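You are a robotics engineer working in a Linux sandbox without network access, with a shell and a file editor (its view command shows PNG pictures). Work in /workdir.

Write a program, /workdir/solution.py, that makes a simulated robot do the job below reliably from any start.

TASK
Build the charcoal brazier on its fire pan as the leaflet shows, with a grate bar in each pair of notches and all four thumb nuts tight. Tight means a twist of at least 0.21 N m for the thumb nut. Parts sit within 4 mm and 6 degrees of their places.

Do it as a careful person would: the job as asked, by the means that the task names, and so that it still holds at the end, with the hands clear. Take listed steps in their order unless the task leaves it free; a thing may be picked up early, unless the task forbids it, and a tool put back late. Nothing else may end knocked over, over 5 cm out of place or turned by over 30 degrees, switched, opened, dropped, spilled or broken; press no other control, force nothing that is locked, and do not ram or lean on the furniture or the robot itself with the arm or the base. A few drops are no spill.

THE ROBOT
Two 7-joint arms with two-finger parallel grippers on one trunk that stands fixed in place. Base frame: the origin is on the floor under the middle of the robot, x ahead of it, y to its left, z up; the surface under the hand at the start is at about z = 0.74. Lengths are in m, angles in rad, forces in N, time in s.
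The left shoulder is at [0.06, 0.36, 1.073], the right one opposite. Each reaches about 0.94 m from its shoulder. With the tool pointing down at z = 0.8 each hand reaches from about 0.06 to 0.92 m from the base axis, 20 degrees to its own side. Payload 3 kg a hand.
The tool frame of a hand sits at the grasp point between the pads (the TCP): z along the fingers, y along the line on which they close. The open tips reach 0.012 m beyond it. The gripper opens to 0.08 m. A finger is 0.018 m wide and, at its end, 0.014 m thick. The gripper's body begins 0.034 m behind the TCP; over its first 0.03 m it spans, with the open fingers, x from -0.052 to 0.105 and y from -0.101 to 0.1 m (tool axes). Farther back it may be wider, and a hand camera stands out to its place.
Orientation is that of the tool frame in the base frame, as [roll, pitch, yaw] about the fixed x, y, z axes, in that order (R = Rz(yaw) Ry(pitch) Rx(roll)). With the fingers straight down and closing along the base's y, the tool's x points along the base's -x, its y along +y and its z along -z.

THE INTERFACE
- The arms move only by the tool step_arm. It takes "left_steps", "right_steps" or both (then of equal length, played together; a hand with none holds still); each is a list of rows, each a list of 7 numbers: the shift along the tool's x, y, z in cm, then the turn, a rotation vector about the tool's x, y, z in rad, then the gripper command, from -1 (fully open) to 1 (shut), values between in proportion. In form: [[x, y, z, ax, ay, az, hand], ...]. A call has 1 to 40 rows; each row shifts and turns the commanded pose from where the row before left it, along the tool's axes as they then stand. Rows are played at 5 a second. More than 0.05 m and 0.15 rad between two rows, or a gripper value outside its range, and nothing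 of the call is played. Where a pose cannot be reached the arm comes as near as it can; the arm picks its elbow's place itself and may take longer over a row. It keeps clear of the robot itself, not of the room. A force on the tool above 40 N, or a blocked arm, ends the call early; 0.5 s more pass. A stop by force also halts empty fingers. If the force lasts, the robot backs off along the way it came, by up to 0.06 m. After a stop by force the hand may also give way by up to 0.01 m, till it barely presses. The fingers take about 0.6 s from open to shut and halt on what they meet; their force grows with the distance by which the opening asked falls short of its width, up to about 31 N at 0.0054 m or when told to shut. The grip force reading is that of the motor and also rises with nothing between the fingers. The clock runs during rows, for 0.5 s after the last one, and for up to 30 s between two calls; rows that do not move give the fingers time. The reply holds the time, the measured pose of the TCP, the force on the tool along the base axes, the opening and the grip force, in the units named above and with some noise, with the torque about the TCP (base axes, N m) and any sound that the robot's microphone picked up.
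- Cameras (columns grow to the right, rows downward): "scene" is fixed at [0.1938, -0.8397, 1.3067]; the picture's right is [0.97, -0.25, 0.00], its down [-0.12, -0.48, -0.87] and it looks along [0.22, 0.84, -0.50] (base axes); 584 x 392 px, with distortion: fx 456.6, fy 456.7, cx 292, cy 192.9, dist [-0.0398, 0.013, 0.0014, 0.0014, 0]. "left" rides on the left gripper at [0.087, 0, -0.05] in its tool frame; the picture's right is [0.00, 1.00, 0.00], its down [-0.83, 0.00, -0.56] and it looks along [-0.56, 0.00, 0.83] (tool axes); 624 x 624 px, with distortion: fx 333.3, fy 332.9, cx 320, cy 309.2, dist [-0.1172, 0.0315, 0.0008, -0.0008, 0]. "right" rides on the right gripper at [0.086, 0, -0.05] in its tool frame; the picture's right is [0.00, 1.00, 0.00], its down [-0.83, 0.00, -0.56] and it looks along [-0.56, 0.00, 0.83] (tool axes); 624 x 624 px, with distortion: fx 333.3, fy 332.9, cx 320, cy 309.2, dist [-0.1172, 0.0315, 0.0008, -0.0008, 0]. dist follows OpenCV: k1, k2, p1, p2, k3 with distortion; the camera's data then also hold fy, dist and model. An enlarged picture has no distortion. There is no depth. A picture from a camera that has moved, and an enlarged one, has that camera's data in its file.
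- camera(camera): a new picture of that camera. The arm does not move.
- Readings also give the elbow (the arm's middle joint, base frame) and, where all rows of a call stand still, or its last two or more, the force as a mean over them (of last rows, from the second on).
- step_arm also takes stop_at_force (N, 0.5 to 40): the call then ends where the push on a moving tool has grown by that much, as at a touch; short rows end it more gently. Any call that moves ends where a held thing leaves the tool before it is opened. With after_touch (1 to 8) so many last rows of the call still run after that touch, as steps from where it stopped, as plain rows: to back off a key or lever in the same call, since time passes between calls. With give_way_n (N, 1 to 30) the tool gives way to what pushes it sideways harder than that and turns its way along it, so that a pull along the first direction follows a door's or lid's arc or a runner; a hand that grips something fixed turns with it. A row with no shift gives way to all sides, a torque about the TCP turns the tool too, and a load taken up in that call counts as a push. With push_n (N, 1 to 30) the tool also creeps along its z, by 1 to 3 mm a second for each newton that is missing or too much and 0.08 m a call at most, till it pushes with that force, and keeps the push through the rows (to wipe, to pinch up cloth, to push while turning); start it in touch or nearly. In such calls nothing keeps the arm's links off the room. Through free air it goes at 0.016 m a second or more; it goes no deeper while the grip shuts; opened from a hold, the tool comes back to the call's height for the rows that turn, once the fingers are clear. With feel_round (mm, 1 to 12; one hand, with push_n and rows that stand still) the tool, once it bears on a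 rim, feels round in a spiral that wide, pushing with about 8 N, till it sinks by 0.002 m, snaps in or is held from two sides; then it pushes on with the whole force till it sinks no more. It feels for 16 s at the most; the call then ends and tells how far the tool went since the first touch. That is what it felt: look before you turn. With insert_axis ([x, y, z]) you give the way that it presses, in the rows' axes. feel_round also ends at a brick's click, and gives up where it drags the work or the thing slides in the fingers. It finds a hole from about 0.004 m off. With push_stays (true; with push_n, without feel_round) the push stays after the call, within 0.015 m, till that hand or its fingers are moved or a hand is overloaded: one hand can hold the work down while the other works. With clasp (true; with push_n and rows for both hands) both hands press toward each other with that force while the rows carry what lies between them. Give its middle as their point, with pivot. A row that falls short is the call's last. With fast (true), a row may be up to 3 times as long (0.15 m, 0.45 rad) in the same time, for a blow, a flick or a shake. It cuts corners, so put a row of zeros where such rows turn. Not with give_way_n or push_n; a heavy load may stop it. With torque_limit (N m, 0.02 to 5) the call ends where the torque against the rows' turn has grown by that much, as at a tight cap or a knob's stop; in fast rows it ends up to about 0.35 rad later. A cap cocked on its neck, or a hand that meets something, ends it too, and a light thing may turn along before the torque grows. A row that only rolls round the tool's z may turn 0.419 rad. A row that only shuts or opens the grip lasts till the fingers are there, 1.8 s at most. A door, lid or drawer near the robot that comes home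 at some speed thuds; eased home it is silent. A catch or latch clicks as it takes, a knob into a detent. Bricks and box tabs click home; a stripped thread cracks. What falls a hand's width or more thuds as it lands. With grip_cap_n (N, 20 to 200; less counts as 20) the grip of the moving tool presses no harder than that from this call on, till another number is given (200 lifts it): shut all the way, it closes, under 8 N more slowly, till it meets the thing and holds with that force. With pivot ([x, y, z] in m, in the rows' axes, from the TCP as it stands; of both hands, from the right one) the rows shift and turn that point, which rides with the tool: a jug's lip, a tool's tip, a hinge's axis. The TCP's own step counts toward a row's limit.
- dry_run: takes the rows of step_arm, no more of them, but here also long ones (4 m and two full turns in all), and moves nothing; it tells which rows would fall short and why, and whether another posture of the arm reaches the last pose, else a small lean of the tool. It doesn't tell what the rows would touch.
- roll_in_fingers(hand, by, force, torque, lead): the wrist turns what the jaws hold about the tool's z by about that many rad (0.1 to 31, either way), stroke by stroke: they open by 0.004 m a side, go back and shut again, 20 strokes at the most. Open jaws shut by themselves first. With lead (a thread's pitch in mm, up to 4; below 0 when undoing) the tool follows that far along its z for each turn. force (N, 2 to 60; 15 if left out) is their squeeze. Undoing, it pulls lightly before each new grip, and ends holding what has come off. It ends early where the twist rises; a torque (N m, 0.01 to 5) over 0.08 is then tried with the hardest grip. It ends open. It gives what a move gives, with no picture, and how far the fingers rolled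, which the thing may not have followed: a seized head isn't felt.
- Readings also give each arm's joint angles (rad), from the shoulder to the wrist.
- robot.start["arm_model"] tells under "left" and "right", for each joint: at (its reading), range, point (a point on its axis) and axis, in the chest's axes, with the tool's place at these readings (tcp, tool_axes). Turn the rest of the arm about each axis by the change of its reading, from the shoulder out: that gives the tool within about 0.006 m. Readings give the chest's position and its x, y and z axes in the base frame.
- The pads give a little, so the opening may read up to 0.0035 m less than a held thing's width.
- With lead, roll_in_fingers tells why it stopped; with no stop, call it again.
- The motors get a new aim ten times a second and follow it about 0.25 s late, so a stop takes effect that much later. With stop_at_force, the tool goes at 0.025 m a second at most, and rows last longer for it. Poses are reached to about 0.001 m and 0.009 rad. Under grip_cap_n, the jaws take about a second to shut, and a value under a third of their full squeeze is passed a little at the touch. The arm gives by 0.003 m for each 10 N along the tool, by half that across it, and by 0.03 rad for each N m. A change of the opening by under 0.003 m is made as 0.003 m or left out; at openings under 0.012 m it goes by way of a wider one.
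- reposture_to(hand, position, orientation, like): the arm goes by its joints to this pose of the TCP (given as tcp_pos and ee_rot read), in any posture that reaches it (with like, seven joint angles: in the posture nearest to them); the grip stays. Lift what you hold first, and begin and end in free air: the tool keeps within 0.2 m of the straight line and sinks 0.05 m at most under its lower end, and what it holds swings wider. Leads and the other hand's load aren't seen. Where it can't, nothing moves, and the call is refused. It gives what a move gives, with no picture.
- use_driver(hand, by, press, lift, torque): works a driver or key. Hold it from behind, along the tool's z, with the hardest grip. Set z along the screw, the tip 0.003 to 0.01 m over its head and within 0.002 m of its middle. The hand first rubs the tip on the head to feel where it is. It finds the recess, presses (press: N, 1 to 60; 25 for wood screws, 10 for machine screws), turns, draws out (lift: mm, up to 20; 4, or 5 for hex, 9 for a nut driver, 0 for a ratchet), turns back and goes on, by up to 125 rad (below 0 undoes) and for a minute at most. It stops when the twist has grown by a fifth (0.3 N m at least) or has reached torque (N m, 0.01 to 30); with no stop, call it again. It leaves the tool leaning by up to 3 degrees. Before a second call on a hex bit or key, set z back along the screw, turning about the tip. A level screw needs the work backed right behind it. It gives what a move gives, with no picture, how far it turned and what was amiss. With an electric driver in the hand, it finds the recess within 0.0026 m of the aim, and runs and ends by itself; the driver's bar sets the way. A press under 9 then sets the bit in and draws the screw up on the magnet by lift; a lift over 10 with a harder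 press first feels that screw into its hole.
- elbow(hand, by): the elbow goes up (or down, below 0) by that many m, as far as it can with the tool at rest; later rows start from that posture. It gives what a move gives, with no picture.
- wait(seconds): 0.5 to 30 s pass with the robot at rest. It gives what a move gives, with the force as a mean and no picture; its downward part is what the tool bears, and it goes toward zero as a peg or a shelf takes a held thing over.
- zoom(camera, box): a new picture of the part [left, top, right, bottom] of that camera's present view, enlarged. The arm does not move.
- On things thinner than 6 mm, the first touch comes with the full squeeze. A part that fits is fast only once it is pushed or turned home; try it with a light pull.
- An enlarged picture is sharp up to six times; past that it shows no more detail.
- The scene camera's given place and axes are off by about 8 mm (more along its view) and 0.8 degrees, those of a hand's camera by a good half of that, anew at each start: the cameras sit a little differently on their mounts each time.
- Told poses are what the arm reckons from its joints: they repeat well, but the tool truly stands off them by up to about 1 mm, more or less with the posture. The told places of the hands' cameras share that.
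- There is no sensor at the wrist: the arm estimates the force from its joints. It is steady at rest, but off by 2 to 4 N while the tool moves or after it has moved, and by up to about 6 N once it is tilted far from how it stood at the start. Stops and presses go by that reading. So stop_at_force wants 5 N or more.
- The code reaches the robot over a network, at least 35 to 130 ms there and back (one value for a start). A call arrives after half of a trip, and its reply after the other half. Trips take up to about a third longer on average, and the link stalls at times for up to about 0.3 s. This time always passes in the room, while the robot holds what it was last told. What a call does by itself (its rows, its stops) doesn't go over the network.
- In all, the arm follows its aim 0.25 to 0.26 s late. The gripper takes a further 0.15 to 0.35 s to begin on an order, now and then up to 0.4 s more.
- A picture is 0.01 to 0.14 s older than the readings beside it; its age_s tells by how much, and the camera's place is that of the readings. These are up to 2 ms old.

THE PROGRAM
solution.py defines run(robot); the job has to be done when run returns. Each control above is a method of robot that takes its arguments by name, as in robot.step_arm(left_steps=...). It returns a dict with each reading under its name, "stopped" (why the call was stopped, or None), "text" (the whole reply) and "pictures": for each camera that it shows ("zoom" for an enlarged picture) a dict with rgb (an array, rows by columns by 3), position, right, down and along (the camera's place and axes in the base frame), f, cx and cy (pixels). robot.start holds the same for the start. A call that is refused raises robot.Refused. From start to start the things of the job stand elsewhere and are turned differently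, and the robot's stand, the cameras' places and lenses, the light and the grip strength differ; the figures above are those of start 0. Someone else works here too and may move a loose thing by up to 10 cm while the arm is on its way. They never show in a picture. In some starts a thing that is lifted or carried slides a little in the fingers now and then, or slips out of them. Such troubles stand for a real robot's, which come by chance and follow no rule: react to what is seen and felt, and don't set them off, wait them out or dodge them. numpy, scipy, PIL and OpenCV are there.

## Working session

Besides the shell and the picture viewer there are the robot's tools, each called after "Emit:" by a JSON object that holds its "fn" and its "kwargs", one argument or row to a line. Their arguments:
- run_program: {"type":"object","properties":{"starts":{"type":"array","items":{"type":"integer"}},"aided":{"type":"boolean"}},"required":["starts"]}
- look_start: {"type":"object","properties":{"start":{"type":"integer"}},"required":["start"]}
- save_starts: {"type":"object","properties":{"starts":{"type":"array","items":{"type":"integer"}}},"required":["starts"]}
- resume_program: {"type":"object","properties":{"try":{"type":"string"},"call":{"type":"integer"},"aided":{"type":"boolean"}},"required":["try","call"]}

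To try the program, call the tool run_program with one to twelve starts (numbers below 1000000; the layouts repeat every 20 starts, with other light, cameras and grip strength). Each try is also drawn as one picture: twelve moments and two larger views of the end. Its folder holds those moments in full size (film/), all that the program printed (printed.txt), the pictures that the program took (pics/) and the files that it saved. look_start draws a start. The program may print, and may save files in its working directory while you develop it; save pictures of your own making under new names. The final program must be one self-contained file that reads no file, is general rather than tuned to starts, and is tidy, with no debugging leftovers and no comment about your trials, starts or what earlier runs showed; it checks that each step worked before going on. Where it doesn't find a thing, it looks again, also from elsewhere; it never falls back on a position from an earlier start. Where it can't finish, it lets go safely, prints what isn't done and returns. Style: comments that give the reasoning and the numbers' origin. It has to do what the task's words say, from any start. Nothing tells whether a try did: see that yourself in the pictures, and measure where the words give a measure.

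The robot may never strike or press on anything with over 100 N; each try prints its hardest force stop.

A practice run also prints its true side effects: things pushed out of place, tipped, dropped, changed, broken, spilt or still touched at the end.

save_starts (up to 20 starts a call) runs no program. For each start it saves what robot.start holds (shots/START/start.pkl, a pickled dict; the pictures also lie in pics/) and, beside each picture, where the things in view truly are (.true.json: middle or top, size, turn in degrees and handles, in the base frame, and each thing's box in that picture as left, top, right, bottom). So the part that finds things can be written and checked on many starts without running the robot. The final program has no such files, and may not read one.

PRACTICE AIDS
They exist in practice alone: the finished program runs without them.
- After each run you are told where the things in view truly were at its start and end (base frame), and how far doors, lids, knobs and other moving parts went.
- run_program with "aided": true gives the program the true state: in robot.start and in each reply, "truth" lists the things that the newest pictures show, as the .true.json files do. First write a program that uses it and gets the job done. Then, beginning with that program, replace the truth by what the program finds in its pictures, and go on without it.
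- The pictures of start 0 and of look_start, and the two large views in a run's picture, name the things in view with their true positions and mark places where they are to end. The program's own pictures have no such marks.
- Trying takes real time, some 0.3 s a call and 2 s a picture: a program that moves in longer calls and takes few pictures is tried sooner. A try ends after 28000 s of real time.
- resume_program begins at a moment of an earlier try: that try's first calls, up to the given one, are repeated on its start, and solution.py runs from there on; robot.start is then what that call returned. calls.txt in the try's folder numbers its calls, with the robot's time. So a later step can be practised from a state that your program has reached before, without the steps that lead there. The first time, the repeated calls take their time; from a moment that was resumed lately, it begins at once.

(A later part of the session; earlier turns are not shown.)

```bash
cd /workdir && cat src/f_build.py src/y_run.py
```

```text
# ---------------------------------------------------------------- building

class Handling:
    """How a kind of part is taken and set, in mm: its width between the fingers, the grasp point's
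    place along and above its middle, and how far above its seat it first meets the brazier."""

    def __init__(self, width, along, above, entry):
        self.width, self.entry, self.opening = width * MM, entry * MM, (width + 16) * MM
        self.grasp = pose(along * MM, 0, above * MM)


# Posts and plates are taken 5 mm under their tops, so that the hand stays above the stud tips;
# flat parts with the fingertips 2 mm above the table. Long parts are taken so far off their
# middle that one end lies under the camera, which can then tell where they sit in the fingers.
HANDLING = {POST: Handling(26, 0, 40, 114), WIND: Handling(2.5, -18, 38, 90), SIDE: Handling(2.5, 2, 38, 90),
            BAR: Handling(10, -35, 6, 14), RAIL: Handling(26, -14, 10, 24), NUT: Handling(27.5, 0, 7, 16),
            FALLEN: Handling(26, 0, 2, 0)}
PLATES = WIND, SIDE
# Leaning 42 degrees toward one end of a fallen post, the hand clears the table both now and when the post stands.
LEANING = pose(30 * MM, 0, 5 * MM, 0, 0.74)
THREAD = 9 * MM  # a nut drops onto its stud till it stands this high above the rail
PITCH = 1.25 * MM  # of an M8 thread
TWIST = 0.3  # N m; the task's 0.21 and the 0.09 by which the wrist's reading scatters
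TRIES = 8  # for each step


def turns(shape):
    """The turns about z after which a part looks the same; for a round one, a choice of them."""
    return [pose(yaw=yaw) for yaw in np.arange(0, 2 * np.pi - 1e-6, shape.period or np.pi / 8)]


def rough_grasps(shape):
    """Grasps that will do to move a part about, the surest first. Tilted further, the hand would
    meet the part or the table; it is raised by as much as the corner of a fingertip dips."""
    spots = (0, 35, -35, 70, -70) if shape in (BAR, RAIL) else (0,)
    return [turn @ pose(along * MM, 0, HANDLING[shape].grasp[2, 3] + abs(tilt) * 6 * MM, 0, tilt)
            for along in spots for tilt in (0, 0.3, -0.2, 0.55) for turn in turns(shape)]


def misplacement(part, place):
    """Distance and angle of a part from its place."""
    turn = yaw_of(inv(place.T) @ part.T)
    spare = turn - wrap(turn, part.shape.period) if part.shape.period else turn
    return apart(place.T @ pose(yaw=spare), part.T)


def sits_well(part, place):
    """The task allows 4 mm and 6 degrees; the rest is left for the measurement's error."""
    if part is None:
        return False
    distance, angle = misplacement(part, place)
    return distance < 3 * MM and angle < np.radians(4)


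class Builder:
    def __init__(self, robot):
        self.robot = robot
        self.arms = [Arm(robot, "left"), Arm(robot, "right")]
        self.arm = None  # the one at work
        self.bench = Bench()
        self.pan_for = {}  # each arm has its own idea of the pan's place, up to 2 mm from the other's
        self.origin = None  # where the part in hand was taken from
        self.misses = []  # the poses of parts that were reached for in vain
        self.glances = itertools.cycle((0, 0.5, -0.5))  # the hand's yaw, another for each survey

    # ------------------------------------------------------------ getting about

    def use(self, arm):
        """Only one arm is over the table at a time; the other waits high up at its side."""
        if self.arm not in (None, arm):
            self.park()
        self.arm = arm
        if arm in self.pan_for:
            self.bench.pan.T = self.pan_for[arm]

    def park(self):
        self.travel(pose(0.33, self.arm.sign * 0.85, CRUISE, self.arm.sign * 0.3))

    def route(self, start, target):
        """Up, across and down: above all parts, wherever they may stand, and 20 mm clear of the leaflet."""
        arm, things = self.arm, self.bench.things()
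        boxes = hand_boxes(arm.opening)
        if arm.held:
            skin = apply(arm.held.T, arm.held.shape.skin)
            boxes.append(np.array([skin.min(axis=0), skin.max(axis=0)]))
        corners = np.vstack([list(itertools.product(*bounds.T)) for bounds in boxes])
        depth = -min((corners @ T[2, :3]).min() for T in (start, target))
        for height in np.r_[np.arange(LOW + depth, CRUISE, 0.02), CRUISE]:
            ends = [shift(T, [0, 0, max(0, height - T[2, 3])]) for T in (start, target)]
            if all(room(boxes, T, things) > 0.02 for T in arm.between(*ends, 0.03)):
                break
        return ends + [target]

    def plan(self, *targets):
        """A way that the arm can go through these poses, straight or else by the middle of its
        reach; None if there is none."""
        arm = self.arm
        for via in ([], [pose(0.5, arm.sign * 0.2, 1.0, -arm.sign * 0.8)]):
            stops = [arm.T] + [T for target in targets for T in via + [target]]
            path = [T for start, target in zip(stops, stops[1:]) for T in self.route(start, target)]
            if arm.reaches(*path):
                return path
        return None

    def visit(self, target):
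        """Go there if the arm can; returns whether it did."""
        path = self.plan(target)
        if path:
            self.arm.move(*path)
        return bool(path)

    def travel(self, target):
        if not self.visit(target):
            raise Trouble(f"the {self.arm.side} arm finds no way to where it is needed")

    def can_visit(self, arm, *spots):
        self.use(arm)
        return bool(self.plan(*spots))

    # ------------------------------------------------------------ looking round

    def find_pan(self):
        """The pan's place to within some 5 mm, from its rim."""
        for x, y in ((0.45, 0.08), (0.5, -0.05), (0.5, 0.2)):
            if not self.visit(viewpoint((x, y, TABLE_Z), 0.48, tilt=0.2)):
                continue
            views = [self.arm.look()]
            plan = Plan(views, TABLE_Z + 31 * MM, (0.15, -0.3), (0.8, 0.5), 3 * MM)
            x, y, yaw = plan.matches(PAN.edges, np.radians(np.arange(-90, 90, 2)), 1, (0.05, 0.05))[0]
            T, mark = fit(views, PAN, pose(x, y, TABLE_Z, yaw), [6 * MM, 6 * MM, 15 * MM, 0, 0, 0.03], step=2 * MM)
            if mark > FAINT:
                self.bench.pan = Thing(PAN, pose(T[0, 3], T[1, 3], TABLE_Z, yaw_of(T)))
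                self.pan_for = {}
                return
        raise Trouble("the fire pan was not found")

    def sight_stud(self, view, index, reach):
        """An enlarged picture of a stud's tip and the tip's pixel in it, or None."""
        stud = studs_of(self.bench.pan)[index]
        if not view.shows(stud.at):
            return None
        close = self.arm.zoom(view, stud.at, 0.02)
        T, mark = fit([close], STUD, stud.T, [reach, reach, 0, 0, 0, 0], self.bench.brazier()[5:], step=0.4 * MM)
        return (close, index, close.project(T[:3, 3])) if mark > 0.4 else None

    def calibrate(self):
        """Look at the stud tips from far and near and with the hand turned all ways."""
        arm, pan, sightings = self.arm, self.bench.pan, []
        arm.errors = np.zeros(14)
        quarter = -arm.sign * np.pi / 2
        stations = [(None, yaw * quarter, tilt) for yaw, tilt in ((0, 0.35), (1, 0.35), (2, 0.35), (1, -0.1), (0, -0.1))]
        stations += [(index, yaw * quarter, 0) for index, yaw in ((0, 0), (1, 1), (3, 2), (2, 1))]
        for index, yaw, tilt in stations:
            if index is None:
                station = viewpoint(pan.at + [0, 0, STUD_TOP], 0.27, yaw, tilt)
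            else:
                station = viewpoint(studs_of(pan)[index].at, 0.14, yaw, tilt, up=0.05)
            if arm.radius(station) < 0.32 or not arm.reaches(station):
                continue
            arm.move(station)
            view = arm.look()
            # The camera's given place may be 16 mm off at this range until two stations have corrected it.
            seen = [self.sight_stud(view, i, 16 * MM if len(sightings) < 8 else 8 * MM)
                    for i in (range(4) if index is None else [index])]
            sightings += filter(None, seen)
            if sightings:
                misfit = calibrate(arm, pan, sightings)
        if len(sightings) < 12 or np.median(misfit) > 0.6 * MM:
            raise Trouble(f"the {arm.side} camera could not be calibrated")
        self.pan_for[arm] = pan.T

    def overview(self, yaw):
        """Four steep pictures that cover the arm's half of the table."""
        arm = self.arm
        arm.asked = OPEN
        return [arm.look() for x, y in ((0.66, 0.15), (0.43, 0.15), (0.43, 0.45), (0.66, 0.45))
                if self.visit(pose(x, 0.06 + arm.sign * y, CRUISE, yaw, 0.33))]

    def prepare(self, again):
        """Find the pan, calibrate both cameras on it and find the parts."""
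        if again:
            self.arm.unwind()
        for arm in self.arms[::-1]:
            self.use(arm)
            arm.rise(CRUISE - arm.T[2, 3])
        self.find_pan()
        views, yaw = [], next(self.glances)
        for arm in self.arms:
            self.use(arm)
            self.calibrate()
            views += self.overview(yaw)
        self.bench.update(views)

    def survey(self):
        views, yaw = [], next(self.glances)
        for arm in sorted(self.arms, key=lambda arm: arm is not self.arm):
            self.use(arm)
            views += self.overview(yaw)
        self.bench.update(views)

    def measure_pan(self, yaw=0.0):
        """The pan is loose, so its studs are sighted anew before each part goes in."""
        arm, pan = self.arm, self.bench.pan
        self.travel(viewpoint(pan.at + [0, 0, STUD_TOP], 0.27, yaw, up=0.28))
        view = arm.look()
        for reach in (4 * MM, 14 * MM):
            sightings = list(filter(None, (self.sight_stud(view, index, reach) for index in range(4))))
            T, agreeing = place_pan(pan, sightings) if sightings else (pan.T, 0)
            if agreeing >= 3:
                pan.T = self.pan_for[arm] = T
                return
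        raise Trouble("the fire pan is no longer where it was")

    def close_views(self, part):
        """Enlarged pictures of a part from two of its corners, since a plate seen along its length
        tells little of its ends and its height."""
        arm, shape, views, sides = self.arm, part.shape, [], []
        stations = [(viewpoint(part.at + [0, 0, shape.half[2]], 0.15 + 0.6 * shape.half[0],
                               yaw_of(part.T) + (side + 0.5) * np.pi / 2, tilt), side, tilt)
                    for side in range(4) for tilt in (0, 0.3)]
        arm.asked = OPEN
        for station, side, _ in sorted(stations, key=lambda entry: arm.strain(entry[0]) + entry[2]):
            if len(views) < 2 and side not in sides and room(hand_boxes(OPEN), station, self.bench.things()) > 0.02:
                if self.visit(station):
                    views.append(arm.zoom(arm.look(), apply(part.T, shape.edges[:, :3]), 0.015))
                    sides.append(side)
        return views

    def relocate(self, part, reach, views=None):
        """Measure a resting part again; without views, from where the hand stands."""
        shape = part.shape
        freedom = [reach, reach, 0, 0, 0, min(0.15, reach / shape.half[0]) if shape.period else 0]
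        if not views:
            views = [self.arm.look()]
            if shape.half[0] < 0.05:
                views = [self.arm.zoom(views[0], apply(part.T, shape.edges[:, :3]), reach)]
            if shape in PLATES:
                freedom[0] = 0
        T, mark = fit(views, shape, part.T, freedom, self.bench.things(but=part), about=pose(*part.at, yaw_of(part.T)))
        if mark < shape.seen:
            raise Trouble(f"the {shape.name} is no longer where it was")
        part.T = T

    def measure_held(self):
        """Where the part sits in the fingers."""
        arm, held, shape = self.arm, self.arm.held, self.arm.held.shape
        view = arm.look()
        expected = pose(held.at[0], 0, held.at[2])
        if shape.end is None:
            spots = [apply(expected, shape.edges[:, :3])]
        else:
            top = held.at[2] + shape.half[2]
            spots = [apply(expected, shape.end[:, :3]), [[-0.03, 0, top], [0.06, 0, top]]]
        views = [arm.zoom(view, apply(view.hand, points), 8 * MM) for points in spots]
        # A wide search meets more chance matches, so it has to be clearly the better one.
        narrow, wide = (fit_held(views, shape, expected, slide) for slide in (2 * MM, 8 * MM))
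        T, mark = wide if wide[1] > narrow[1] + 0.12 else narrow
        if mark < 0.3:
            raise Trouble(f"the {shape.name} sits askew in the fingers")
        if shape.end is not None:
            # The camera judges the near end's height to about 1.2 mm, and a plate's slope hardly at all.
            # So a part counts as level, as it was taken, unless that end has clearly moved.
            along, _, up = (apply(T, shape.end[:, :3]) - apply(expected, shape.end[:, :3])).mean(axis=0)
            if abs(up) < 4 * MM:
                T = pose(expected[0, 3] + along, T[1, 3], expected[2, 3], yaw_of(T))
            elif shape in PLATES:
                raise Trouble(f"the {shape.name} has slid in the fingers")
        held.T = T

    def inspect(self, place):
        """The part that lies at or near a place, in the pan's frame, or None."""
        shape, goal = place.shape, self.bench.pan.T @ place.T
        views = self.close_views(Thing(shape, goal))
        screens = [thing for thing in self.bench.brazier() if apart(thing.T, goal)[0] > 5 * MM]
        if not views:
            raise Trouble(f"the {shape.name}'s place cannot be looked at")
        turn = min(0.8, 4 * MM / shape.half[0] + (shape is POST)) if shape.period else 0
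        fits = [fit(views, shape, goal, [2 * MM, 2 * MM, 2 * MM, 0, 0, turn], screens, step=0.7 * MM)]
        # A part that did not go home stands higher, a long one with one end or with both.
        slope = 12 * MM / shape.half[0] if shape.end is not None else 0
        fits.append(fit(views, shape, shift(goal, [0, 0, 8 * MM]), [4 * MM, 3 * MM, 8 * MM, 0, slope, turn / 2],
                        screens, step=0.7 * MM))
        T, mark = max(fits, key=lambda pair: pair[1])
        return Thing(shape, inv(self.bench.pan.T) @ T) if mark > 0.4 else None

    # ------------------------------------------------------------ taking and setting

    def take(self, part, grasp):
        arm, how = self.arm, HANDLING[part.shape]
        self.misses.append(part.T)
        if part.shape in PLATES:
            self.relocate(part, 8 * MM, self.close_views(part))
        arm.asked = how.opening
        self.travel(shift(part.T @ grasp, [0, 0, 0.13]))
        self.relocate(part, 8 * MM)
        arm.move(shift(part.T @ grasp, [0, 0, 0.035]), stride=5 * MM, stop_at_force=10)
        self.relocate(part, 3 * MM)
        arm.approach(part.T @ grasp, [0.025, 0])
        arm.grip(0)
        # The pads give, so the opening reads up to 3.5 mm less than the width.
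< truncated lines 303-407 >
...f"the {shape.name} does not go into its place")

    def reach_round(self, place, height):
        """Put the open fingers round a post or a nut that is on its stud, that far above its place.
        Returns whether there is room for that."""
        how = HANDLING[place.shape]
        # A nut is judged as if it stood on its thread, where the fingertips are clear of the rail.
        raised = Thing(place.shape, shift(place.T, [0, 0, THREAD * (place.shape is NUT)]))
        pan = self.bench.pan.T
        choice = self.choose([Thing(place.shape, pan @ raised.T)], raised)
        if not choice:
            return False
        turn = pose(yaw=yaw_of(inv(pan @ place.T) @ choice[0].T))
        self.measure_pan()
        pick = self.bench.pan.T @ shift(place.T, [0, 0, height]) @ turn @ how.grasp
        self.arm.asked = how.opening
        self.travel(shift(pick, [0, 0, 0.05]))
        self.arm.approach(pick, [0.04, 0.03, 0])
        return True

    # ------------------------------------------------------------ the nuts

    def holds_fast(self):
        """Turn the nut between the fingers with the hardest grip. While it follows, the opening
        stays that of its flats. Once it takes some 0.4 N m, the fingers ride over its corners,
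        which lie every 30 degrees and widen the opening by 0.7 mm."""
        arm, openings = self.arm, []
        arm.move(arm.T @ pose(yaw=0.5))
        arm.grip(0)
        for _ in range(12):
            openings.append(arm.opening)
            if openings[-1] - min(openings) > 0.45 * MM:
                break
            arm.play([[0, 0, 0, 0, 0, 0.09, 1]])
        arm.grip(HANDLING[NUT].opening)
        return openings[-1] - min(openings) > 0.45 * MM

    def screw_down(self, height):
        """Run down the nut that is between the fingers, that high above the rail, and tighten it."""
        arm, arm.held = self.arm, None
        to_go = 2 * np.pi * (height + MM) / PITCH
        for _ in range(16):
            reply = arm.roll(np.clip(to_go, 4, 31), TWIST)
            to_go -= reply["fingers rolled"]
            if arm.opening < HANDLING[NUT].width or to_go < -20:
                break
            if (reply["stopped"] or to_go < 4) and self.holds_fast():
                return arm.rise(0.04, stride=0.02)
        raise Trouble("the thumb nut does not come tight")

    # ------------------------------------------------------------ choosing, and making room

    def doubt(self, T):
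        """How often a part there was reached for in vain; twice as much counts if it was the same way round."""
        return sum(1 + (angle < 0.2) for distance, angle in (apart(T, miss) for miss in self.misses) if distance < 0.015)

    def ways(self, part, place, things):
        """The ways to take a part with room for the hand and to set it in its place: (cost, arm, part,
        its pose, the place in the pan's frame), the last two turned as suits the wrist."""
        how, pan, found = HANDLING[part.shape], self.bench.pan.T, []
        # Folded up close to its foot, an arm has no room to swing the hand round a nut.
        swing = 1.3 if part.shape is NUT else 1
        for arm in self.arms:
            goal = min((place.T @ turn for turn in turns(part.shape)), key=lambda T: arm.strain(pan @ T @ how.grasp))
            for turn in turns(part.shape):
                pick = part.T @ turn @ how.grasp
                strain = max(arm.strain(pick), swing * arm.strain(pan @ goal @ how.grasp))
                gap = room(hand_boxes(how.opening), pick, things) if strain < 1 else 0
                if gap > 3 * MM:
                    cost = strain + 3 * MM / gap + 0.15 * (arm is not self.arm) + 0.15 * self.doubt(part.T @ turn)
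                    found.append((cost, arm, part, part.T @ turn, goal))
        return found

    def choose(self, parts, place):
        """The easiest of these parts and its goal, with the arm for it at work; or None."""
        grasp = HANDLING[place.shape].grasp
        ways = [way for part in parts for way in self.ways(part, place, self.bench.things(but=part))]
        for _, arm, part, T, goal in sorted(ways, key=lambda way: way[0])[:12]:
            if self.can_visit(arm, T @ grasp, self.bench.pan.T @ goal @ grasp):
                part.T = T
                return part, goal
        return None

    def free_spots(self, part, grasp, stance, suits):
        """Poses on the table, the nearest and easiest first, where the arm can put a part and that suit."""
        arm, half, things = self.arm, part.shape.half, self.bench.things(but=part, finished=True)
        spots = [pose(x, y, TABLE_Z, yaw) @ stance for x in np.arange(0.37, 0.72, 0.03)
                 for y in np.arange(-0.45, 0.52, 0.03) for yaw in np.arange(4) * np.pi / 2]
        for T in sorted(spots, key=lambda T: arm.strain(T @ grasp) + apart(T, part.T)[0]):
            if (arm.strain(T @ grasp) < 0.9 and room([np.array([-half, half])], T, things) > 25 * MM
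                    and room(hand_boxes(HANDLING[part.shape].opening), T @ grasp, things) > 10 * MM and suits(T, things)):
                yield T

    def shunt(self, part, grasps, stance, suits):
        """Move a part by one of the grasps to a spot that suits, where it is to rest as stance says
        (its pose at the origin). Returns whether there was a way."""
        things, boxes = self.bench.things(but=part), hand_boxes(HANDLING[part.shape].opening)
        grasps = [grasp for grasp in grasps if room(boxes, part.T @ grasp, things) > 4 * MM]
        for arm in sorted(self.arms, key=lambda arm: arm.strain(part.T)):
            for grasp in [grasp for grasp in grasps if arm.strain(part.T @ grasp) < 1.15][:16]:
                if self.can_visit(arm, part.T @ grasp):
                    for spot in itertools.islice(self.free_spots(part, grasp, stance, suits), 8):
                        if self.can_visit(arm, part.T @ grasp, spot @ grasp):
                            self.take(part, grasp)
                            self.set_down(spot)
                            return True
        return False

    def handy(self, part, place, things):
        return any(way[0] < 1.2 for way in self.ways(part, place, things))

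    def bring_out(self, part, place):
        """Move a part that is cramped, or out of the fitting arm's reach, to a better spot."""
        return self.shunt(part, rough_grasps(part.shape), pose(z=part.shape.half[2]),
                          lambda T, things: self.handy(Thing(part.shape, T), place, things))

    def stand_up(self, fallen, place):
        """Stand a fallen post on either end; where the leaning hand has no room, lay it down elsewhere first."""
        for turn in turns(FALLEN):
            fallen.T = fallen.T @ turn
            if self.shunt(fallen, [LEANING], pose(z=POST.half[2]) @ inv(TOPPLED),
                          lambda T, things: self.handy(Thing(POST, T @ TOPPLED), place, things)):
                self.bench.loose[-1] = Thing(POST, self.bench.loose[-1].T @ TOPPLED)
                return True
        return self.shunt(fallen, rough_grasps(FALLEN), pose(z=FALLEN.half[2]), lambda T, things: self.arm.strain(
            T @ LEANING) < 0.5 and room(hand_boxes(HANDLING[FALLEN].opening), T @ LEANING, things) > 10 * MM)

    def rake(self, part):
        """Right at an arm's foot there is no room for the hand across a bar. There the shut fingers
        reach behind one end and draw it out; the bar swings about its other end."""
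        things, half = self.bench.things(but=part), part.shape.half
        outward = part.T if part.T[0, 1] > 0 else part.T @ pose(yaw=np.pi)
        arm = min(self.arms, key=lambda arm: arm.radius(part.T))
        for swing, along in itertools.product((0.55, 0.4, 0.25, 0.12), np.array([0.73, -0.73, 0.52, -0.52]) * half[0]):
            pivot = outward @ pose(-np.sign(along) * half[0])
            turned = [pivot @ pose(yaw=np.sign(along) * angle) @ inv(pivot) for angle in np.linspace(0, swing, 8)]
            # Tilted by 0.52 rad, the fingertips are 3 mm above the table and 5 mm behind the part.
            start = outward @ pose(along, -half[1] - 10 * MM, 18 * MM - half[2], np.pi / 2, 0.52)
            path = [turn @ start for turn in turned]
            if (all(room(hand_boxes(0), T, things) > 4 * MM for T in path)
                    and all(room([np.array([-half, half])], turn @ outward, things) > 8 * MM for turn in turned[1:])
                    and self.can_visit(arm, start, path[-1])):
                arm.asked = 30 * MM
                self.travel(shift(start, [0, 0, 0.1]))
                before = part.T
                self.relocate(part, 8 * MM)
                path = [part.T @ inv(before) @ T for T in path]
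                arm.asked = 4 * MM
                arm.approach(path[0], [0.03, 0])
                # A stroke that is cut short still helps; the survey tells how much.
                arm.play(arm.rows(path[1:], 5 * MM), stop_at_force=12)
                arm.move(arm.T @ pose(-5 * MM, 0, 0.05), stride=0.02)
                self.survey()
                return True
        return False

    def make_room(self, again):
        """Move away what the finished walls would keep the hand from."""
        if again:
            self.recover()
        for part in list(self.bench.loose):
            how = HANDLING[part.shape]
            gaps = [room(hand_boxes(how.opening), part.T @ turn @ how.grasp, self.bench.brazier(finished=True))
                    for turn in turns(part.shape)]
            if part.shape in (BAR, RAIL, NUT) and max(gaps) < 6 * MM and self.doubt(part.T) < 3:
                self.bring_out(part, next(place for place in PLACES if place.shape is part.shape))

    def pick_for(self, place):
        """Choose a loose part for a place, after moving one to where it can be taken if need be."""
        for _ in range(5):
            parts = [part for part in self.bench.loose if part.shape is place.shape]
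            choice = self.choose(parts, place)
            if choice:
                return choice
            fallen = [part for part in self.bench.loose if part.shape is FALLEN]
            if place.shape in PLATES or not (
                    any(self.bring_out(part, place) for part in parts)
                    or any(self.stand_up(part, place) for part in fallen)
                    or any(self.rake(part) for part in parts + fallen if part.shape in (BAR, RAIL, FALLEN))):
                break
        raise Trouble(f"no {place.shape.name} was found that can be taken")

    # ------------------------------------------------------------ the job

    def put_back(self):
        """Return the held part to where it came from or, if this arm cannot, to a free spot."""
        shape, grasp = self.arm.held.shape, inv(self.arm.held.T)
        spots = [self.origin @ turn for turn in turns(shape)]
        if shape not in PLATES:
            spots += itertools.islice(self.free_spots(Thing(shape, self.origin), grasp, pose(z=shape.half[2]),
                                                      lambda T, things: True), 4)
        things, boxes = self.bench.things(), hand_boxes(HANDLING[shape].opening)
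        self.set_down(next((T for T in spots if room(boxes, T @ grasp, things) > 2 * MM and self.plan(T @ grasp)), self.origin))

    def free_hand(self):
        """Let go, and draw the hand up out of the work."""
        arm = self.arm
        if arm.held:
            self.put_back()
        if arm.asked == 0:
            arm.grip(arm.opening + 10 * MM)
        arm.rise(LOW + 0.03 - arm.T[2, 3], stride=0.01)
        if not self.plan(pose(0.5, arm.sign * 0.2, CRUISE)):
            arm.unwind()

    def recover(self):
        """Get the hand free and find out anew where everything is."""
        arm = self.arm
        self.free_hand()
        try:
            self.measure_pan()
        except Trouble:
            self.find_pan()
            self.measure_pan()
        self.survey()
        self.use(arm)

    def square_posts(self):
        """A plate that catches may twist the posts on their studs; the shutting fingers turn them back."""
        for place in PLACES[:4]:
            post = self.inspect(place)
            if post and misplacement(post, place)[1] > np.radians(2.5) and self.reach_round(place, 0):
                self.arm.grip(0)
                self.release()

    def fit_part(self, place, stray):
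        """Set a part in its place: the stray one that lies there badly, else a loose one."""
        shape = place.shape
        if stray and shape is NUT:
            height = max(0, stray.at[2] - place.at[2])
            if not self.reach_round(place, height):
                raise Trouble("the thumb nut cannot be reached on its stud")
            return self.screw_down(height)
        choice = self.choose([Thing(shape, self.bench.pan.T @ stray.T)], place) if stray else self.pick_for(place)
        if not choice:
            raise Trouble(f"the {shape.name} lies badly and cannot be taken again")
        part, goal = choice
        self.take(part, HANDLING[shape].grasp)
        self.set_in(goal)
        return self.screw_down(THREAD) if shape is NUT else self.release()

    def build_in(self, place, again):
        found = None
        if again:
            self.recover()
            if place.shape in PLATES:
                self.square_posts()
            found = self.inspect(place)
        # A nut may look right and yet not be tight.
        if not sits_well(found, place) or place.shape is NUT:
            self.fit_part(place, found)
            found = self.inspect(place)
        if not sits_well(found, place):
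            raise Trouble(f"the {place.shape.name} does not sit in its place")
        self.bench.note_built(found, self.origin)

    def withdraw(self, again):
        """Leave the table with empty hands."""
        if again and not self.arm.held:
            self.arm.unwind()
        self.free_hand()
        self.park()

    def persist(self, step, *arguments):
        """Do a step, and do it again after a mishap; returns whether it worked out."""
        for attempt in range(TRIES):
            try:
                step(*arguments, again=attempt > 0)
                return True
            except (Trouble, self.robot.Refused) as trouble:
                print(f"Setback: {trouble}.")
        return False


def run(robot):
    builder = Builder(robot)
    if builder.persist(builder.prepare) and builder.persist(builder.make_room):
        for place in PLACES:
            if not builder.persist(builder.build_in, place):
                break
    if not builder.persist(builder.withdraw):
        print("Not done: the hand could not be got clear of the table.")
    left = [place.shape.name for place in PLACES[len(builder.bench.built):]]
    if left:
        print("Not done. Still to be built in:", ", ".join(f"{left.count(name)} x {name}" for name in dict.fromkeys(left)))
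    else:
        print("The brazier is built and its four nuts are tight.")
```

```bash
cd /workdir && sed -n 285,415p src/f_build.py
```

```text
        T, mark = max(fits, key=lambda pair: pair[1])
        return Thing(shape, inv(self.bench.pan.T) @ T) if mark > 0.4 else None

    # ------------------------------------------------------------ taking and setting

    def take(self, part, grasp):
        arm, how = self.arm, HANDLING[part.shape]
        self.misses.append(part.T)
        if part.shape in PLATES:
            self.relocate(part, 8 * MM, self.close_views(part))
        arm.asked = how.opening
        self.travel(shift(part.T @ grasp, [0, 0, 0.13]))
        self.relocate(part, 8 * MM)
        arm.move(shift(part.T @ grasp, [0, 0, 0.035]), stride=5 * MM, stop_at_force=10)
        self.relocate(part, 3 * MM)
        arm.approach(part.T @ grasp, [0.025, 0])
        arm.grip(0)
        # The pads give, so the opening reads up to 3.5 mm less than the width.
        if not max(how.width - 4 * MM, MM / 2) < arm.opening < how.width + 2 * MM:
            arm.grip(how.opening)
            raise Trouble(f"the {part.shape.name} did not come between the fingers")
        arm.held, arm.gripped = Thing(part.shape, inv(arm.T) @ part.T), arm.opening
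        self.misses.pop()
        if part in self.bench.loose:
            self.bench.loose.remove(part)
            self.origin = part.T
            arm.rise(0.025, stride=0.01)
        else:
            arm.rise(how.entry + 0.01, stride=5 * MM)

    def lower(self, seat, entry, start=None):
        """Lower the hand to a seat, slowly where the part enters and where it lands; without a start
        from approach, straight down. Returns how far above the seat it came to rest."""
        arm, rows, last = self.arm, [], start
        if start is None:
            last, seat = arm.T, shift(arm.T, [0, 0, seat[2, 3] - arm.T[2, 3]])
        for height, stride in ((entry - 20 * MM, 1.5 * MM), (5 * MM, 4 * MM), (-3 * MM, 1.5 * MM)):
            target = shift(seat, [0, 0, max(height, -3 * MM)])
            if target[2, 3] < last[2, 3]:
                rows += arm.rows([target], stride, start=last)
                last = target
        arm.play(rows, stop_at_force=7)
        return arm.T[2, 3] - seat[2, 3]

    def thread_on(self, seat, entry):
        """Bring a post or a nut down over its stud. The bore leaves 0.5 mm of play, so where it catches
        the hand feels round; not near the seat, though, where that would only drag the pan."""
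        arm, near = self.arm, min(6 * MM, entry / 2)
        short = self.lower(seat, entry, arm.approach(seat, entry + np.array([28, 19, 11, 4]) * MM))
        for _ in range(3):
            if short > near:
                arm.play(arm.still(5), push_n=8, feel_round=2)
                short = self.lower(seat, 0)
        return short <= near

    def probe(self, seat, entry):
        """Lead a long part in by small steps, since 5 N under one end would pivot it in the fingers
        and only readings at rest are that fine. Returns 0 if it went in, else the way along the hand
        (1 or -1) that leads off the end where it landed."""
        arm = self.arm
        last = arm.approach(seat, entry + np.array([20, 13, 6]) * MM)
        force, torque = arm.force, arm.torque
        for height in np.arange(entry + 4.5 * MM, max(entry - 15 * MM, 4 * MM), -1.5 * MM):
            target = shift(seat, [0, 0, height])
            arm.play(arm.rows([target], 0.01, start=last) + arm.still(2))
            last = target
            # The ends are some 0.11 m from the fingers. In free air the sum below scatters by up to 4 N.
            push, tipping = (arm.force - force) @ seat[:3, :3], (arm.torque - torque) @ seat[:3, 1] / 0.11
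            if push[2] + abs(tipping) > 5.5:
                return 1 if push[0] + tipping > 0 else -1
        return 0

    def slot_in(self, seat, entry):
        """Bring a plate, bar or rail down into its seat. Their lead-ins catch an error of about 2 mm,
        so after a landing the next try lies that far to a side."""
        arm, way = self.arm, 0
        for along, across in ((0, 0), (1, 0), (-1, 0), (0, 1), (0, -1), (2, 0)):
            aim = seat @ pose(way * along * 1.7 * MM, across * 1.3 * MM)
            landed = self.probe(aim, entry)
            if not landed:
                # The force estimate of a moving arm may stop it for nothing, so it is given a second go.
                return any(self.lower(aim, 0) < 5 * MM for _ in range(2))
            way = way or landed
            arm.rise(seat[2, 3] + entry + 20 * MM - arm.T[2, 3], stride=5 * MM)
        return False

    def release(self):
        arm = self.arm
        arm.held = None
        arm.grip(arm.opening + 10 * MM)
        arm.rise(0.06, stride=0.02)

    def set_down(self, T):
        """Set the held part on the table, or a plate back in the rack, by touch."""
        arm, shape = self.arm, self.arm.held.shape
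        seat = T @ inv(arm.held.T)
        self.travel(shift(seat, [0, 0, 0.06]))
        if shape not in PLATES or not self.slot_in(seat, 18 * MM):
            self.lower(seat, 0.04, arm.approach(seat, [0.04]))
        self.release()
        self.bench.loose.append(Thing(shape, T))

    def set_in(self, goal):
        """Bring the held part to a pose in the pan's frame; it is still held afterwards."""
        arm, shape = self.arm, self.arm.held.shape
        rest = THREAD if shape is NUT else 0
        entry = HANDLING[shape].entry - rest
        insert = self.thread_on if shape in (POST, NUT) else self.slot_in
        for _ in range(2):
            self.measure_pan(yaw_of(self.bench.pan.T @ goal))
            target = shift(self.bench.pan.T @ goal, [0, 0, rest])
            # A dark plate is measured beside the pan, where its end stands out against the table.
            aside = 0.55 * (target[:2, 3] - self.bench.pan.at[:2]) * (shape in PLATES)
            self.travel(shift(target @ inv(arm.held.T), [*aside, entry + 0.04]))
            self.measure_held()
            seat = target @ inv(arm.held.T)
            if room(hand_boxes(arm.opening)[6:], seat, self.bench.brazier()) < MM:
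                raise Trouble(f"the {shape.name} has slid too far in the fingers")
            arm.move(shift(seat, [0, 0, entry + 0.036]))
            if insert(seat, entry):
                return
            arm.rise(seat[2, 3] + entry + 0.01 - arm.T[2, 3], stride=5 * MM)
        raise Trouble(f"the {shape.name} does not go into its place")

    def reach_round(self, place, height):
        """Put the open fingers round a post or a nut that is on its stud, that far above its place.
        Returns whether there is room for that."""
        how = HANDLING[place.shape]
        # A nut is judged as if it stood on its thread, where the fingertips are clear of the rail.
        raised = Thing(place.shape, shift(place.T, [0, 0, THREAD * (place.shape is NUT)]))
        pan = self.bench.pan.T
```

```bash
cd /workdir && cat src/b_vision.py src/d_find.py
```

```text
# ---------------------------------------------------------------- seeing

def edge_field(rgb, blur):
    """The direction of the edges in a picture as (cos, sin) of the doubled angle. Taken from
    the logarithm of the colours and saturating at a step of some 10 %, it is nearly the same
    in sun and shade, and it averages to zero over grain."""
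    image = np.log(cv2.GaussianBlur(rgb.astype(np.float32), (0, 0), blur) + 20)
    gx, gy = cv2.Sobel(image, -1, 1, 0) / 8, cv2.Sobel(image, -1, 0, 1) / 8
    xx, yy, xy = (gx * gx).sum(2), (gy * gy).sum(2), (gx * gy).sum(2)
    return np.dstack([xx - yy, 2 * xy]) / (xx + yy + (0.04 / max(blur, 1)) ** 2)[..., None]


def doubled(tangents):
    """What edge_field shows on an edge that runs along these directions of the picture."""
    u, v = tangents[..., 0], tangents[..., 1]
    return np.stack([v * v - u * u, -2 * u * v], -1) / (u * u + v * v + 1e-12)[..., None]


def sample(image, uv):
    uv = np.clip(uv, -9, 9999).astype(np.float32)
    return cv2.remap(image, uv[..., 0], uv[..., 1], cv2.INTER_LINEAR, borderMode=cv2.BORDER_REPLICATE)


class View:
    """A picture of a hand's camera, with where the camera truly was."""

    def __init__(self, picture, arm):
        self.rgb, self.arm = picture["rgb"], arm
        self.f = np.array([picture["f"], picture.get("fy", picture["f"])])
        self.centre = np.array([picture["cx"], picture["cy"]])
        self.dist = picture.get("dist")
        self.told = np.eye(4)
        axes = np.array([picture[key] for key in ("right", "down", "along")]).T
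        self.told[:3, :3], self.told[:3, 3] = Rotation.from_matrix(axes).as_matrix(), picture["position"]
        self.told_hand, self.joint_axes, self.opening = arm.told, arm.joint_axes(), arm.opening
        self.fields = {}
        self.correct(arm.errors)

    def correct(self, errors):
        """Apply a calibration: six errors of the camera's mount, then those of the arm."""
        arm_error = nudge(errors[6:] @ self.joint_axes)
        self.T, self.hand = arm_error @ self.told @ nudge(errors[:6]), arm_error @ self.told_hand
        self.eye = self.T[:3, 3]

    def project(self, points):
        local = (points - self.eye) @ self.T[:3, :3]
        depth = np.maximum(local[..., 2], 1e-3)
        x, y = np.clip(local[..., 0] / depth, -2, 2), np.clip(local[..., 1] / depth, -2, 2)
        if self.dist is not None:
            k1, k2, p1, p2, k3 = self.dist
            r2 = x * x + y * y
            k = 1 + r2 * (k1 + r2 * (k2 + r2 * k3))
            x, y = (x * k + 2 * p1 * x * y + p2 * (r2 + 2 * x * x),
                    y * k + p1 * (r2 + 2 * y * y) + 2 * p2 * x * y)
        return np.stack([x, y], -1) * self.f + self.centre

    def scale(self, points):
        """Pixels to the metre at these points."""
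        return self.f[0] / np.maximum((points - self.eye) @ self.T[:3, 2], 1e-3)

    def shows(self, points, screens=()):
        """Which points lie in the picture, hidden neither by the hand nor by the screens."""
        uv = self.project(points)
        seen = np.all((uv > 4) & (uv < np.array(self.rgb.shape[1::-1]) - 5), axis=-1)
        back = inv(self.hand)
        local, eye = apply(back, points), apply(back, self.eye)
        for bounds in hand_boxes(self.opening)[:7]:
            seen &= ~box_hides(local, eye, bounds + [[-MM], [MM]])
        for thing in screens:
            seen &= ~thing.hides(points, self.eye)
        return seen

    def field(self, blur):
        blur = 2 ** (round(2 * np.log2(max(blur, 0.7))) / 2)
        if blur not in self.fields:
            self.fields[blur] = edge_field(self.rgb, blur)
        return self.fields[blur]

    def edges_of(self, shape, T, screens=()):
        """The edge samples of a thing that this picture should show, in the thing's frame."""
        edges = shape.seen_from(apply(inv(T), self.eye))
        return edges[self.shows(apply(T, edges[:, :3]), screens)]

    def trace(self, edges, poses):
        """Where edge samples fall in the picture, and their directions there, for a stack of poses."""
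        R, p = np.swapaxes(poses[..., :3, :3], -1, -2), poses[..., None, :3, 3]
        points = edges[:, :3] @ R + p
        uv = self.project(points)
        return uv, self.project(points + edges[:, 3:] @ R * 1e-4) - uv

    def agreement(self, edges, poses, blur):
        """For each pose and sample: 1 where the picture has an edge that way, about 0 by chance."""
        uv, along = self.trace(edges, poses)
        field = self.field(blur * np.median(self.scale(apply(poses[0], edges[:, :3]))))
        return (sample(field, uv) * doubled(along)).sum(-1)

    def nearest_edges(self, edges, T, reach):
        """For each sample the strongest edge within reach across it: its pixel, normal and weight."""
        uv, along = self.trace(edges, T)
        normal = along[:, ::-1] * [1, -1] / (np.linalg.norm(along, axis=1)[:, None] + 1e-12)
        span = np.maximum(reach * self.scale(apply(T, edges[:, :3])), 1.5)
        steps = np.linspace(-1.2, 1.2, 25)
        image = np.log(cv2.GaussianBlur(self.rgb.astype(np.float32), (0, 0), max(0.7, np.median(span) / 8)) + 20)
        profile = sample(image, uv[:, None] + normal[:, None] * (span[:, None] * steps)[..., None])
        slope = np.linalg.norm(profile[:, 2:] - profile[:, :-2], axis=2)
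        best = (np.sqrt(slope) * np.exp(-0.5 * steps[1:-1] ** 2)).argmax(1).clip(2, 20)
        around = best[:, None] + np.arange(-2, 3)
        peak = np.take_along_axis(slope, around, 1) ** 2 + 1e-12
        offset = (peak * steps[1:-1][around]).sum(1) / peak.sum(1) * span
        return uv + normal * offset[:, None], normal, np.minimum(np.sqrt(peak.sum(1)) / 0.08, 1)


def fit(views, shape, T, freedom, screens=(), about=None, step=MM):
    """Fit a thing's edges to pictures. freedom gives how far it may be off in each of x, y, z
    and the turns about them, in the frame about (its own, if none is given). A grid search
    with that step finds the place, least squares on the edges refines it. Returns the pose
    and how well its edges agree with the pictures, from about 0 to 1."""
    about = T if about is None else about
    inside, freedom = inv(about) @ T, np.array(freedom, float)
    free = np.flatnonzero(freedom)
    lever = np.linalg.norm(apply(inside, shape.edges[:, :3]), axis=1).mean()
    unit = np.r_[np.ones(3), np.full(3, 1 / lever)]

    def posed(x):
        full = np.zeros(np.shape(x)[:-1] + (6,))
        full[..., free] = x * unit[free]
        return about @ nudge(full) @ inside

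    def visible(at):
        pairs = [(view, view.edges_of(shape, at, screens)) for view in views]
        return [(view, edges) for view, edges in pairs if len(edges) >= 3]

    x, span = np.zeros(len(free)), freedom[free] / unit[free]
    while True:
        # Where the grid would be too large, a coarser one is searched first.
        coarse = max(step, (np.prod(2 * span + step) / 6000) ** (1 / len(free)))
        counts = np.ceil(span / coarse)
        grid = x + np.array(list(itertools.product(*[np.arange(-n, n + 1) for n in counts]))) * coarse
        pairs = visible(posed(x))
        if not pairs:
            return T, 0.0
        poses = posed(grid)
        thin = 1 + sum(len(edges) for _, edges in pairs) // 250
        x = grid[sum(view.agreement(edges[::thin], poses, coarse / 2).sum(1) for view, edges in pairs).argmax()]
        if coarse <= step:
            break
        span = np.minimum(span, 2 * coarse)

    for reach in (1.5 * step, step, 0.6 * step):
        at = posed(x)
        found = [(view, edges, *view.nearest_edges(edges, at, reach), view.scale(apply(at, edges[:, :3])))
                 for view, edges in visible(at)]

        def misfit(trial, start=x, found=found):
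            trial_pose = posed(trial)
            rows = [((view.project(apply(trial_pose, edges[:, :3])) - pixel) * normal).sum(1) * weight / scale
                    for view, edges, pixel, normal, weight, scale in found]
            return np.concatenate(rows + [0.2 * (trial - start)]) / reach

        x = least_squares(misfit, x, bounds=(x - 2 * reach, x + 2 * reach), loss="cauchy", f_scale=0.25,
                          x_scale=MM, max_nfev=12).x
    return posed(x), score(views, shape, posed(x), screens, step / 3)


def score(views, shape, T, screens=(), blur=MM / 3):
    """How well the pictures agree with a thing at that pose, from about 0 to 1."""
    pairs = [(view, view.edges_of(shape, T, screens)) for view in views]
    marks = [view.agreement(edges, T[None], blur)[0] for view, edges in pairs if len(edges) >= 3]
    return float(np.concatenate(marks).mean()) if marks else 0.0


class Plan:
    """Pictures rectified onto a level plane and merged. Edges that truly lie at that height
    fall together, all others fade."""

    def __init__(self, views, z, low, high, pixel):
        self.low, self.pixel = np.array(low, float), pixel
        xs, ys = np.arange(low[0], high[0], pixel), np.arange(low[1], high[1], pixel)
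        points = np.dstack(np.meshgrid(xs, ys) + (np.full((len(ys), len(xs)), z),))
        self.field, total = np.zeros(points.shape[:2] + (2,), np.float32), np.full(points.shape[:2], 1e-3, np.float32)
        for view in views:
            sparse = points[::4, ::4]
            rays = sparse - view.eye
            # Steep, near views show the most.
            weight = view.shows(sparse) * (rays[..., 2] / np.linalg.norm(rays, axis=2)) ** 4
            weight = cv2.resize(cv2.erode(weight.astype(np.float32), np.ones((3, 3))), points.shape[1::-1])
            blur = max(0.01, 0.4 * pixel * view.f[0] / (view.eye[2] - z) - 0.4)
            flat = sample(cv2.GaussianBlur(view.rgb, (0, 0), blur), view.project(points))
            self.field += edge_field(flat, 0.7) * weight[..., None]
            total += weight
        self.field /= total[..., None]

    def matches(self, edges, yaws, count, spacing):
        """The best places for a level outline, as (x, y, yaw), no two within spacing."""
        best, best_yaw = np.full(self.field.shape[:2], -1.0), np.zeros(self.field.shape[:2])
        for yaw in yaws:
            R = pose(yaw=yaw)[:2, :2]
            spots = edges[:, :2] @ R.T / self.pixel
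            middle = np.ceil(np.abs(spots).max(0)).astype(int) + 1
            corner, rest = np.floor(spots).astype(int) + middle, spots % 1
            kernel = np.zeros((*(2 * middle[::-1] + 1), 2), np.float32)
            for du, dv in itertools.product((0, 1), repeat=2):
                share = np.abs(1 - du - rest[:, 0]) * np.abs(1 - dv - rest[:, 1]) / len(edges)
                np.add.at(kernel, (corner[:, 1] + dv, corner[:, 0] + du), doubled(edges[:, 3:5] @ R.T) * share[:, None])
            match = sum(cv2.filter2D(self.field[..., i], -1, kernel[..., i], borderType=cv2.BORDER_CONSTANT) for i in (0, 1))
            best_yaw[match > best] = yaw
            best = np.maximum(best, match)
        places = []
        for _ in range(count):
            v, u = np.unravel_index(best.argmax(), best.shape)
            places.append((*(self.low + np.array([u, v]) * self.pixel), best_yaw[v, u]))
            spread = pose(yaw=best_yaw[v, u])[:2, :2] @ (np.array([[1, 1, -1, -1], [1, -1, -1, 1]]) * np.array(spacing)[:, None])
            cv2.fillConvexPoly(best, np.round(spread.T / self.pixel + [u, v]).astype(np.int32), -1.0)
        return places


# ---------------------------------------------------------------- finding things

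BENCH = (0.15, -0.68), (0.92, 0.75)  # the part of the table that the arms can work on
SEEN = 0.5  # true parts score 0.6 to 0.9, chance matches up to 0.4
FAINT = 0.35  # the same limit for large outlines, which chance matches far worse


def tint_error(views, thing):
    """How far the colour along a thing's middle line is from its kind's."""
    points = apply(thing.T, np.linspace(-0.8, 0.8, 30)[:, None] * [thing.shape.half[0], 0, 0])
    colours = [sample(view.rgb, view.project(points)[None])[0][view.shows(points)] for view in views]
    colours = np.log(np.vstack(colours) + 5.0)
    if len(colours) == 0:
        return 0.0
    return np.linalg.norm(np.median(colours[:, [0, 2]] - colours[:, [1]], axis=0) - thing.shape.tint)


def search(views, shape, stance, count, screens):
    """The likeliest places, with their scores, of a thing that rests as stance says (its pose
    at x = y = yaw = 0). Its top outline proposes places, a fit of all its edges judges them."""
    edges = moved(shape.edges, stance)
    level = edges[np.abs(edges[:, 5]) < 0.1]
    top = np.median(level[level[:, 2] > level[:, 2].max() - 3.5 * MM, 2])
    outline = level[np.abs(level[:, 2] - top) < MM]
    half = np.abs(outline[:, :2]).max(axis=0)
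    pixel = 1.5 * MM if half.max() < 0.06 else 2 * MM
    turn = 1.3 * pixel / half.max()
    yaws = np.arange(0, shape.period, turn) if shape.period else [0]
    found = []
    for x, y, yaw in Plan(views, top, *BENCH, pixel).matches(outline, yaws, 2 * count + 5, np.maximum(half / 2, 4 * MM)):
        place = pose(x, y, 0, yaw)
        freedom = [max(2 * MM, half[0] / 15), 2 * MM, 0, 0, 0, turn if shape.period else 0]
        T, mark = fit(views, shape, place @ stance, freedom, screens, about=place, step=1.5 * MM)
        thing = Thing(shape, T)
        if shape.tint is not None:
            # Sun and sky shift a tint by up to 0.15; a shadow on the yellow table is 0.3 off grey.
            mark -= max(0, tint_error(views, thing) - 0.15)
        if not any(screen.touches(thing, -3 * MM) for screen in screens):
            found.append((mark, thing))
    kept = []
    for mark, thing in sorted(found, key=lambda pair: -pair[0]):
        if not any(thing.touches(other, 2 * MM) for _, other in kept):
            kept.append((mark, thing))
    return kept[:count]


def fit_held(views, shape, T, slide):
    """Fit a part in the fingers, given its expected pose in the hand's frame. The fingers centre it
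    across to within the calibration's 1.5 mm; along them it may have slid or pivoted by slide."""
    hand = views[0].hand
    T = hand @ T
    if shape.end is None:
        T, _ = fit(views, shape, T, [slide, 1.5 * MM, slide, 0, 0, 0], about=hand, step=0.6 * MM)
        if slide > 3 * MM:
            T, _ = fit(views, shape, T, [slide, 0, slide, 0, slide / 0.04, 0], about=hand, step=0.6 * MM)
        freedom = [MM / 4, MM / 4, MM / 4, 0.005, 0.005, 0.005 if shape.period else 0]
        T, mark = fit(views, shape, T, freedom, about=hand, step=0.5 * MM)
        return inv(hand) @ T, mark
    # The long edges of the top tell all but the place along them. The end under the camera tells
    # that, and is fitted by itself so as not to be outvoted.
    lengthwise = shape.edges[np.abs(shape.edges[:, 3]) > 0.999]
    ridge = shape.with_edges(lengthwise[np.isclose(lengthwise[:, 2], np.median(lengthwise[lengthwise[:, 2] > 0, 2]))])
    T, _ = fit(views, ridge, T, [0, 1.5 * MM, slide, 0, 0, 0.01], about=hand, step=0.4 * MM)
    T, side_mark = fit(views, ridge, T, [0, MM / 4, slide, 0, slide / 0.05, 0.003], about=hand, step=0.3 * MM)
    T, end_mark = fit(views, shape.with_edges(shape.end), T, [slide + 2 * MM, 0, 0, 0, 0, 0], step=0.3 * MM)
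    return inv(hand) @ T, min(side_mark, end_mark)
```

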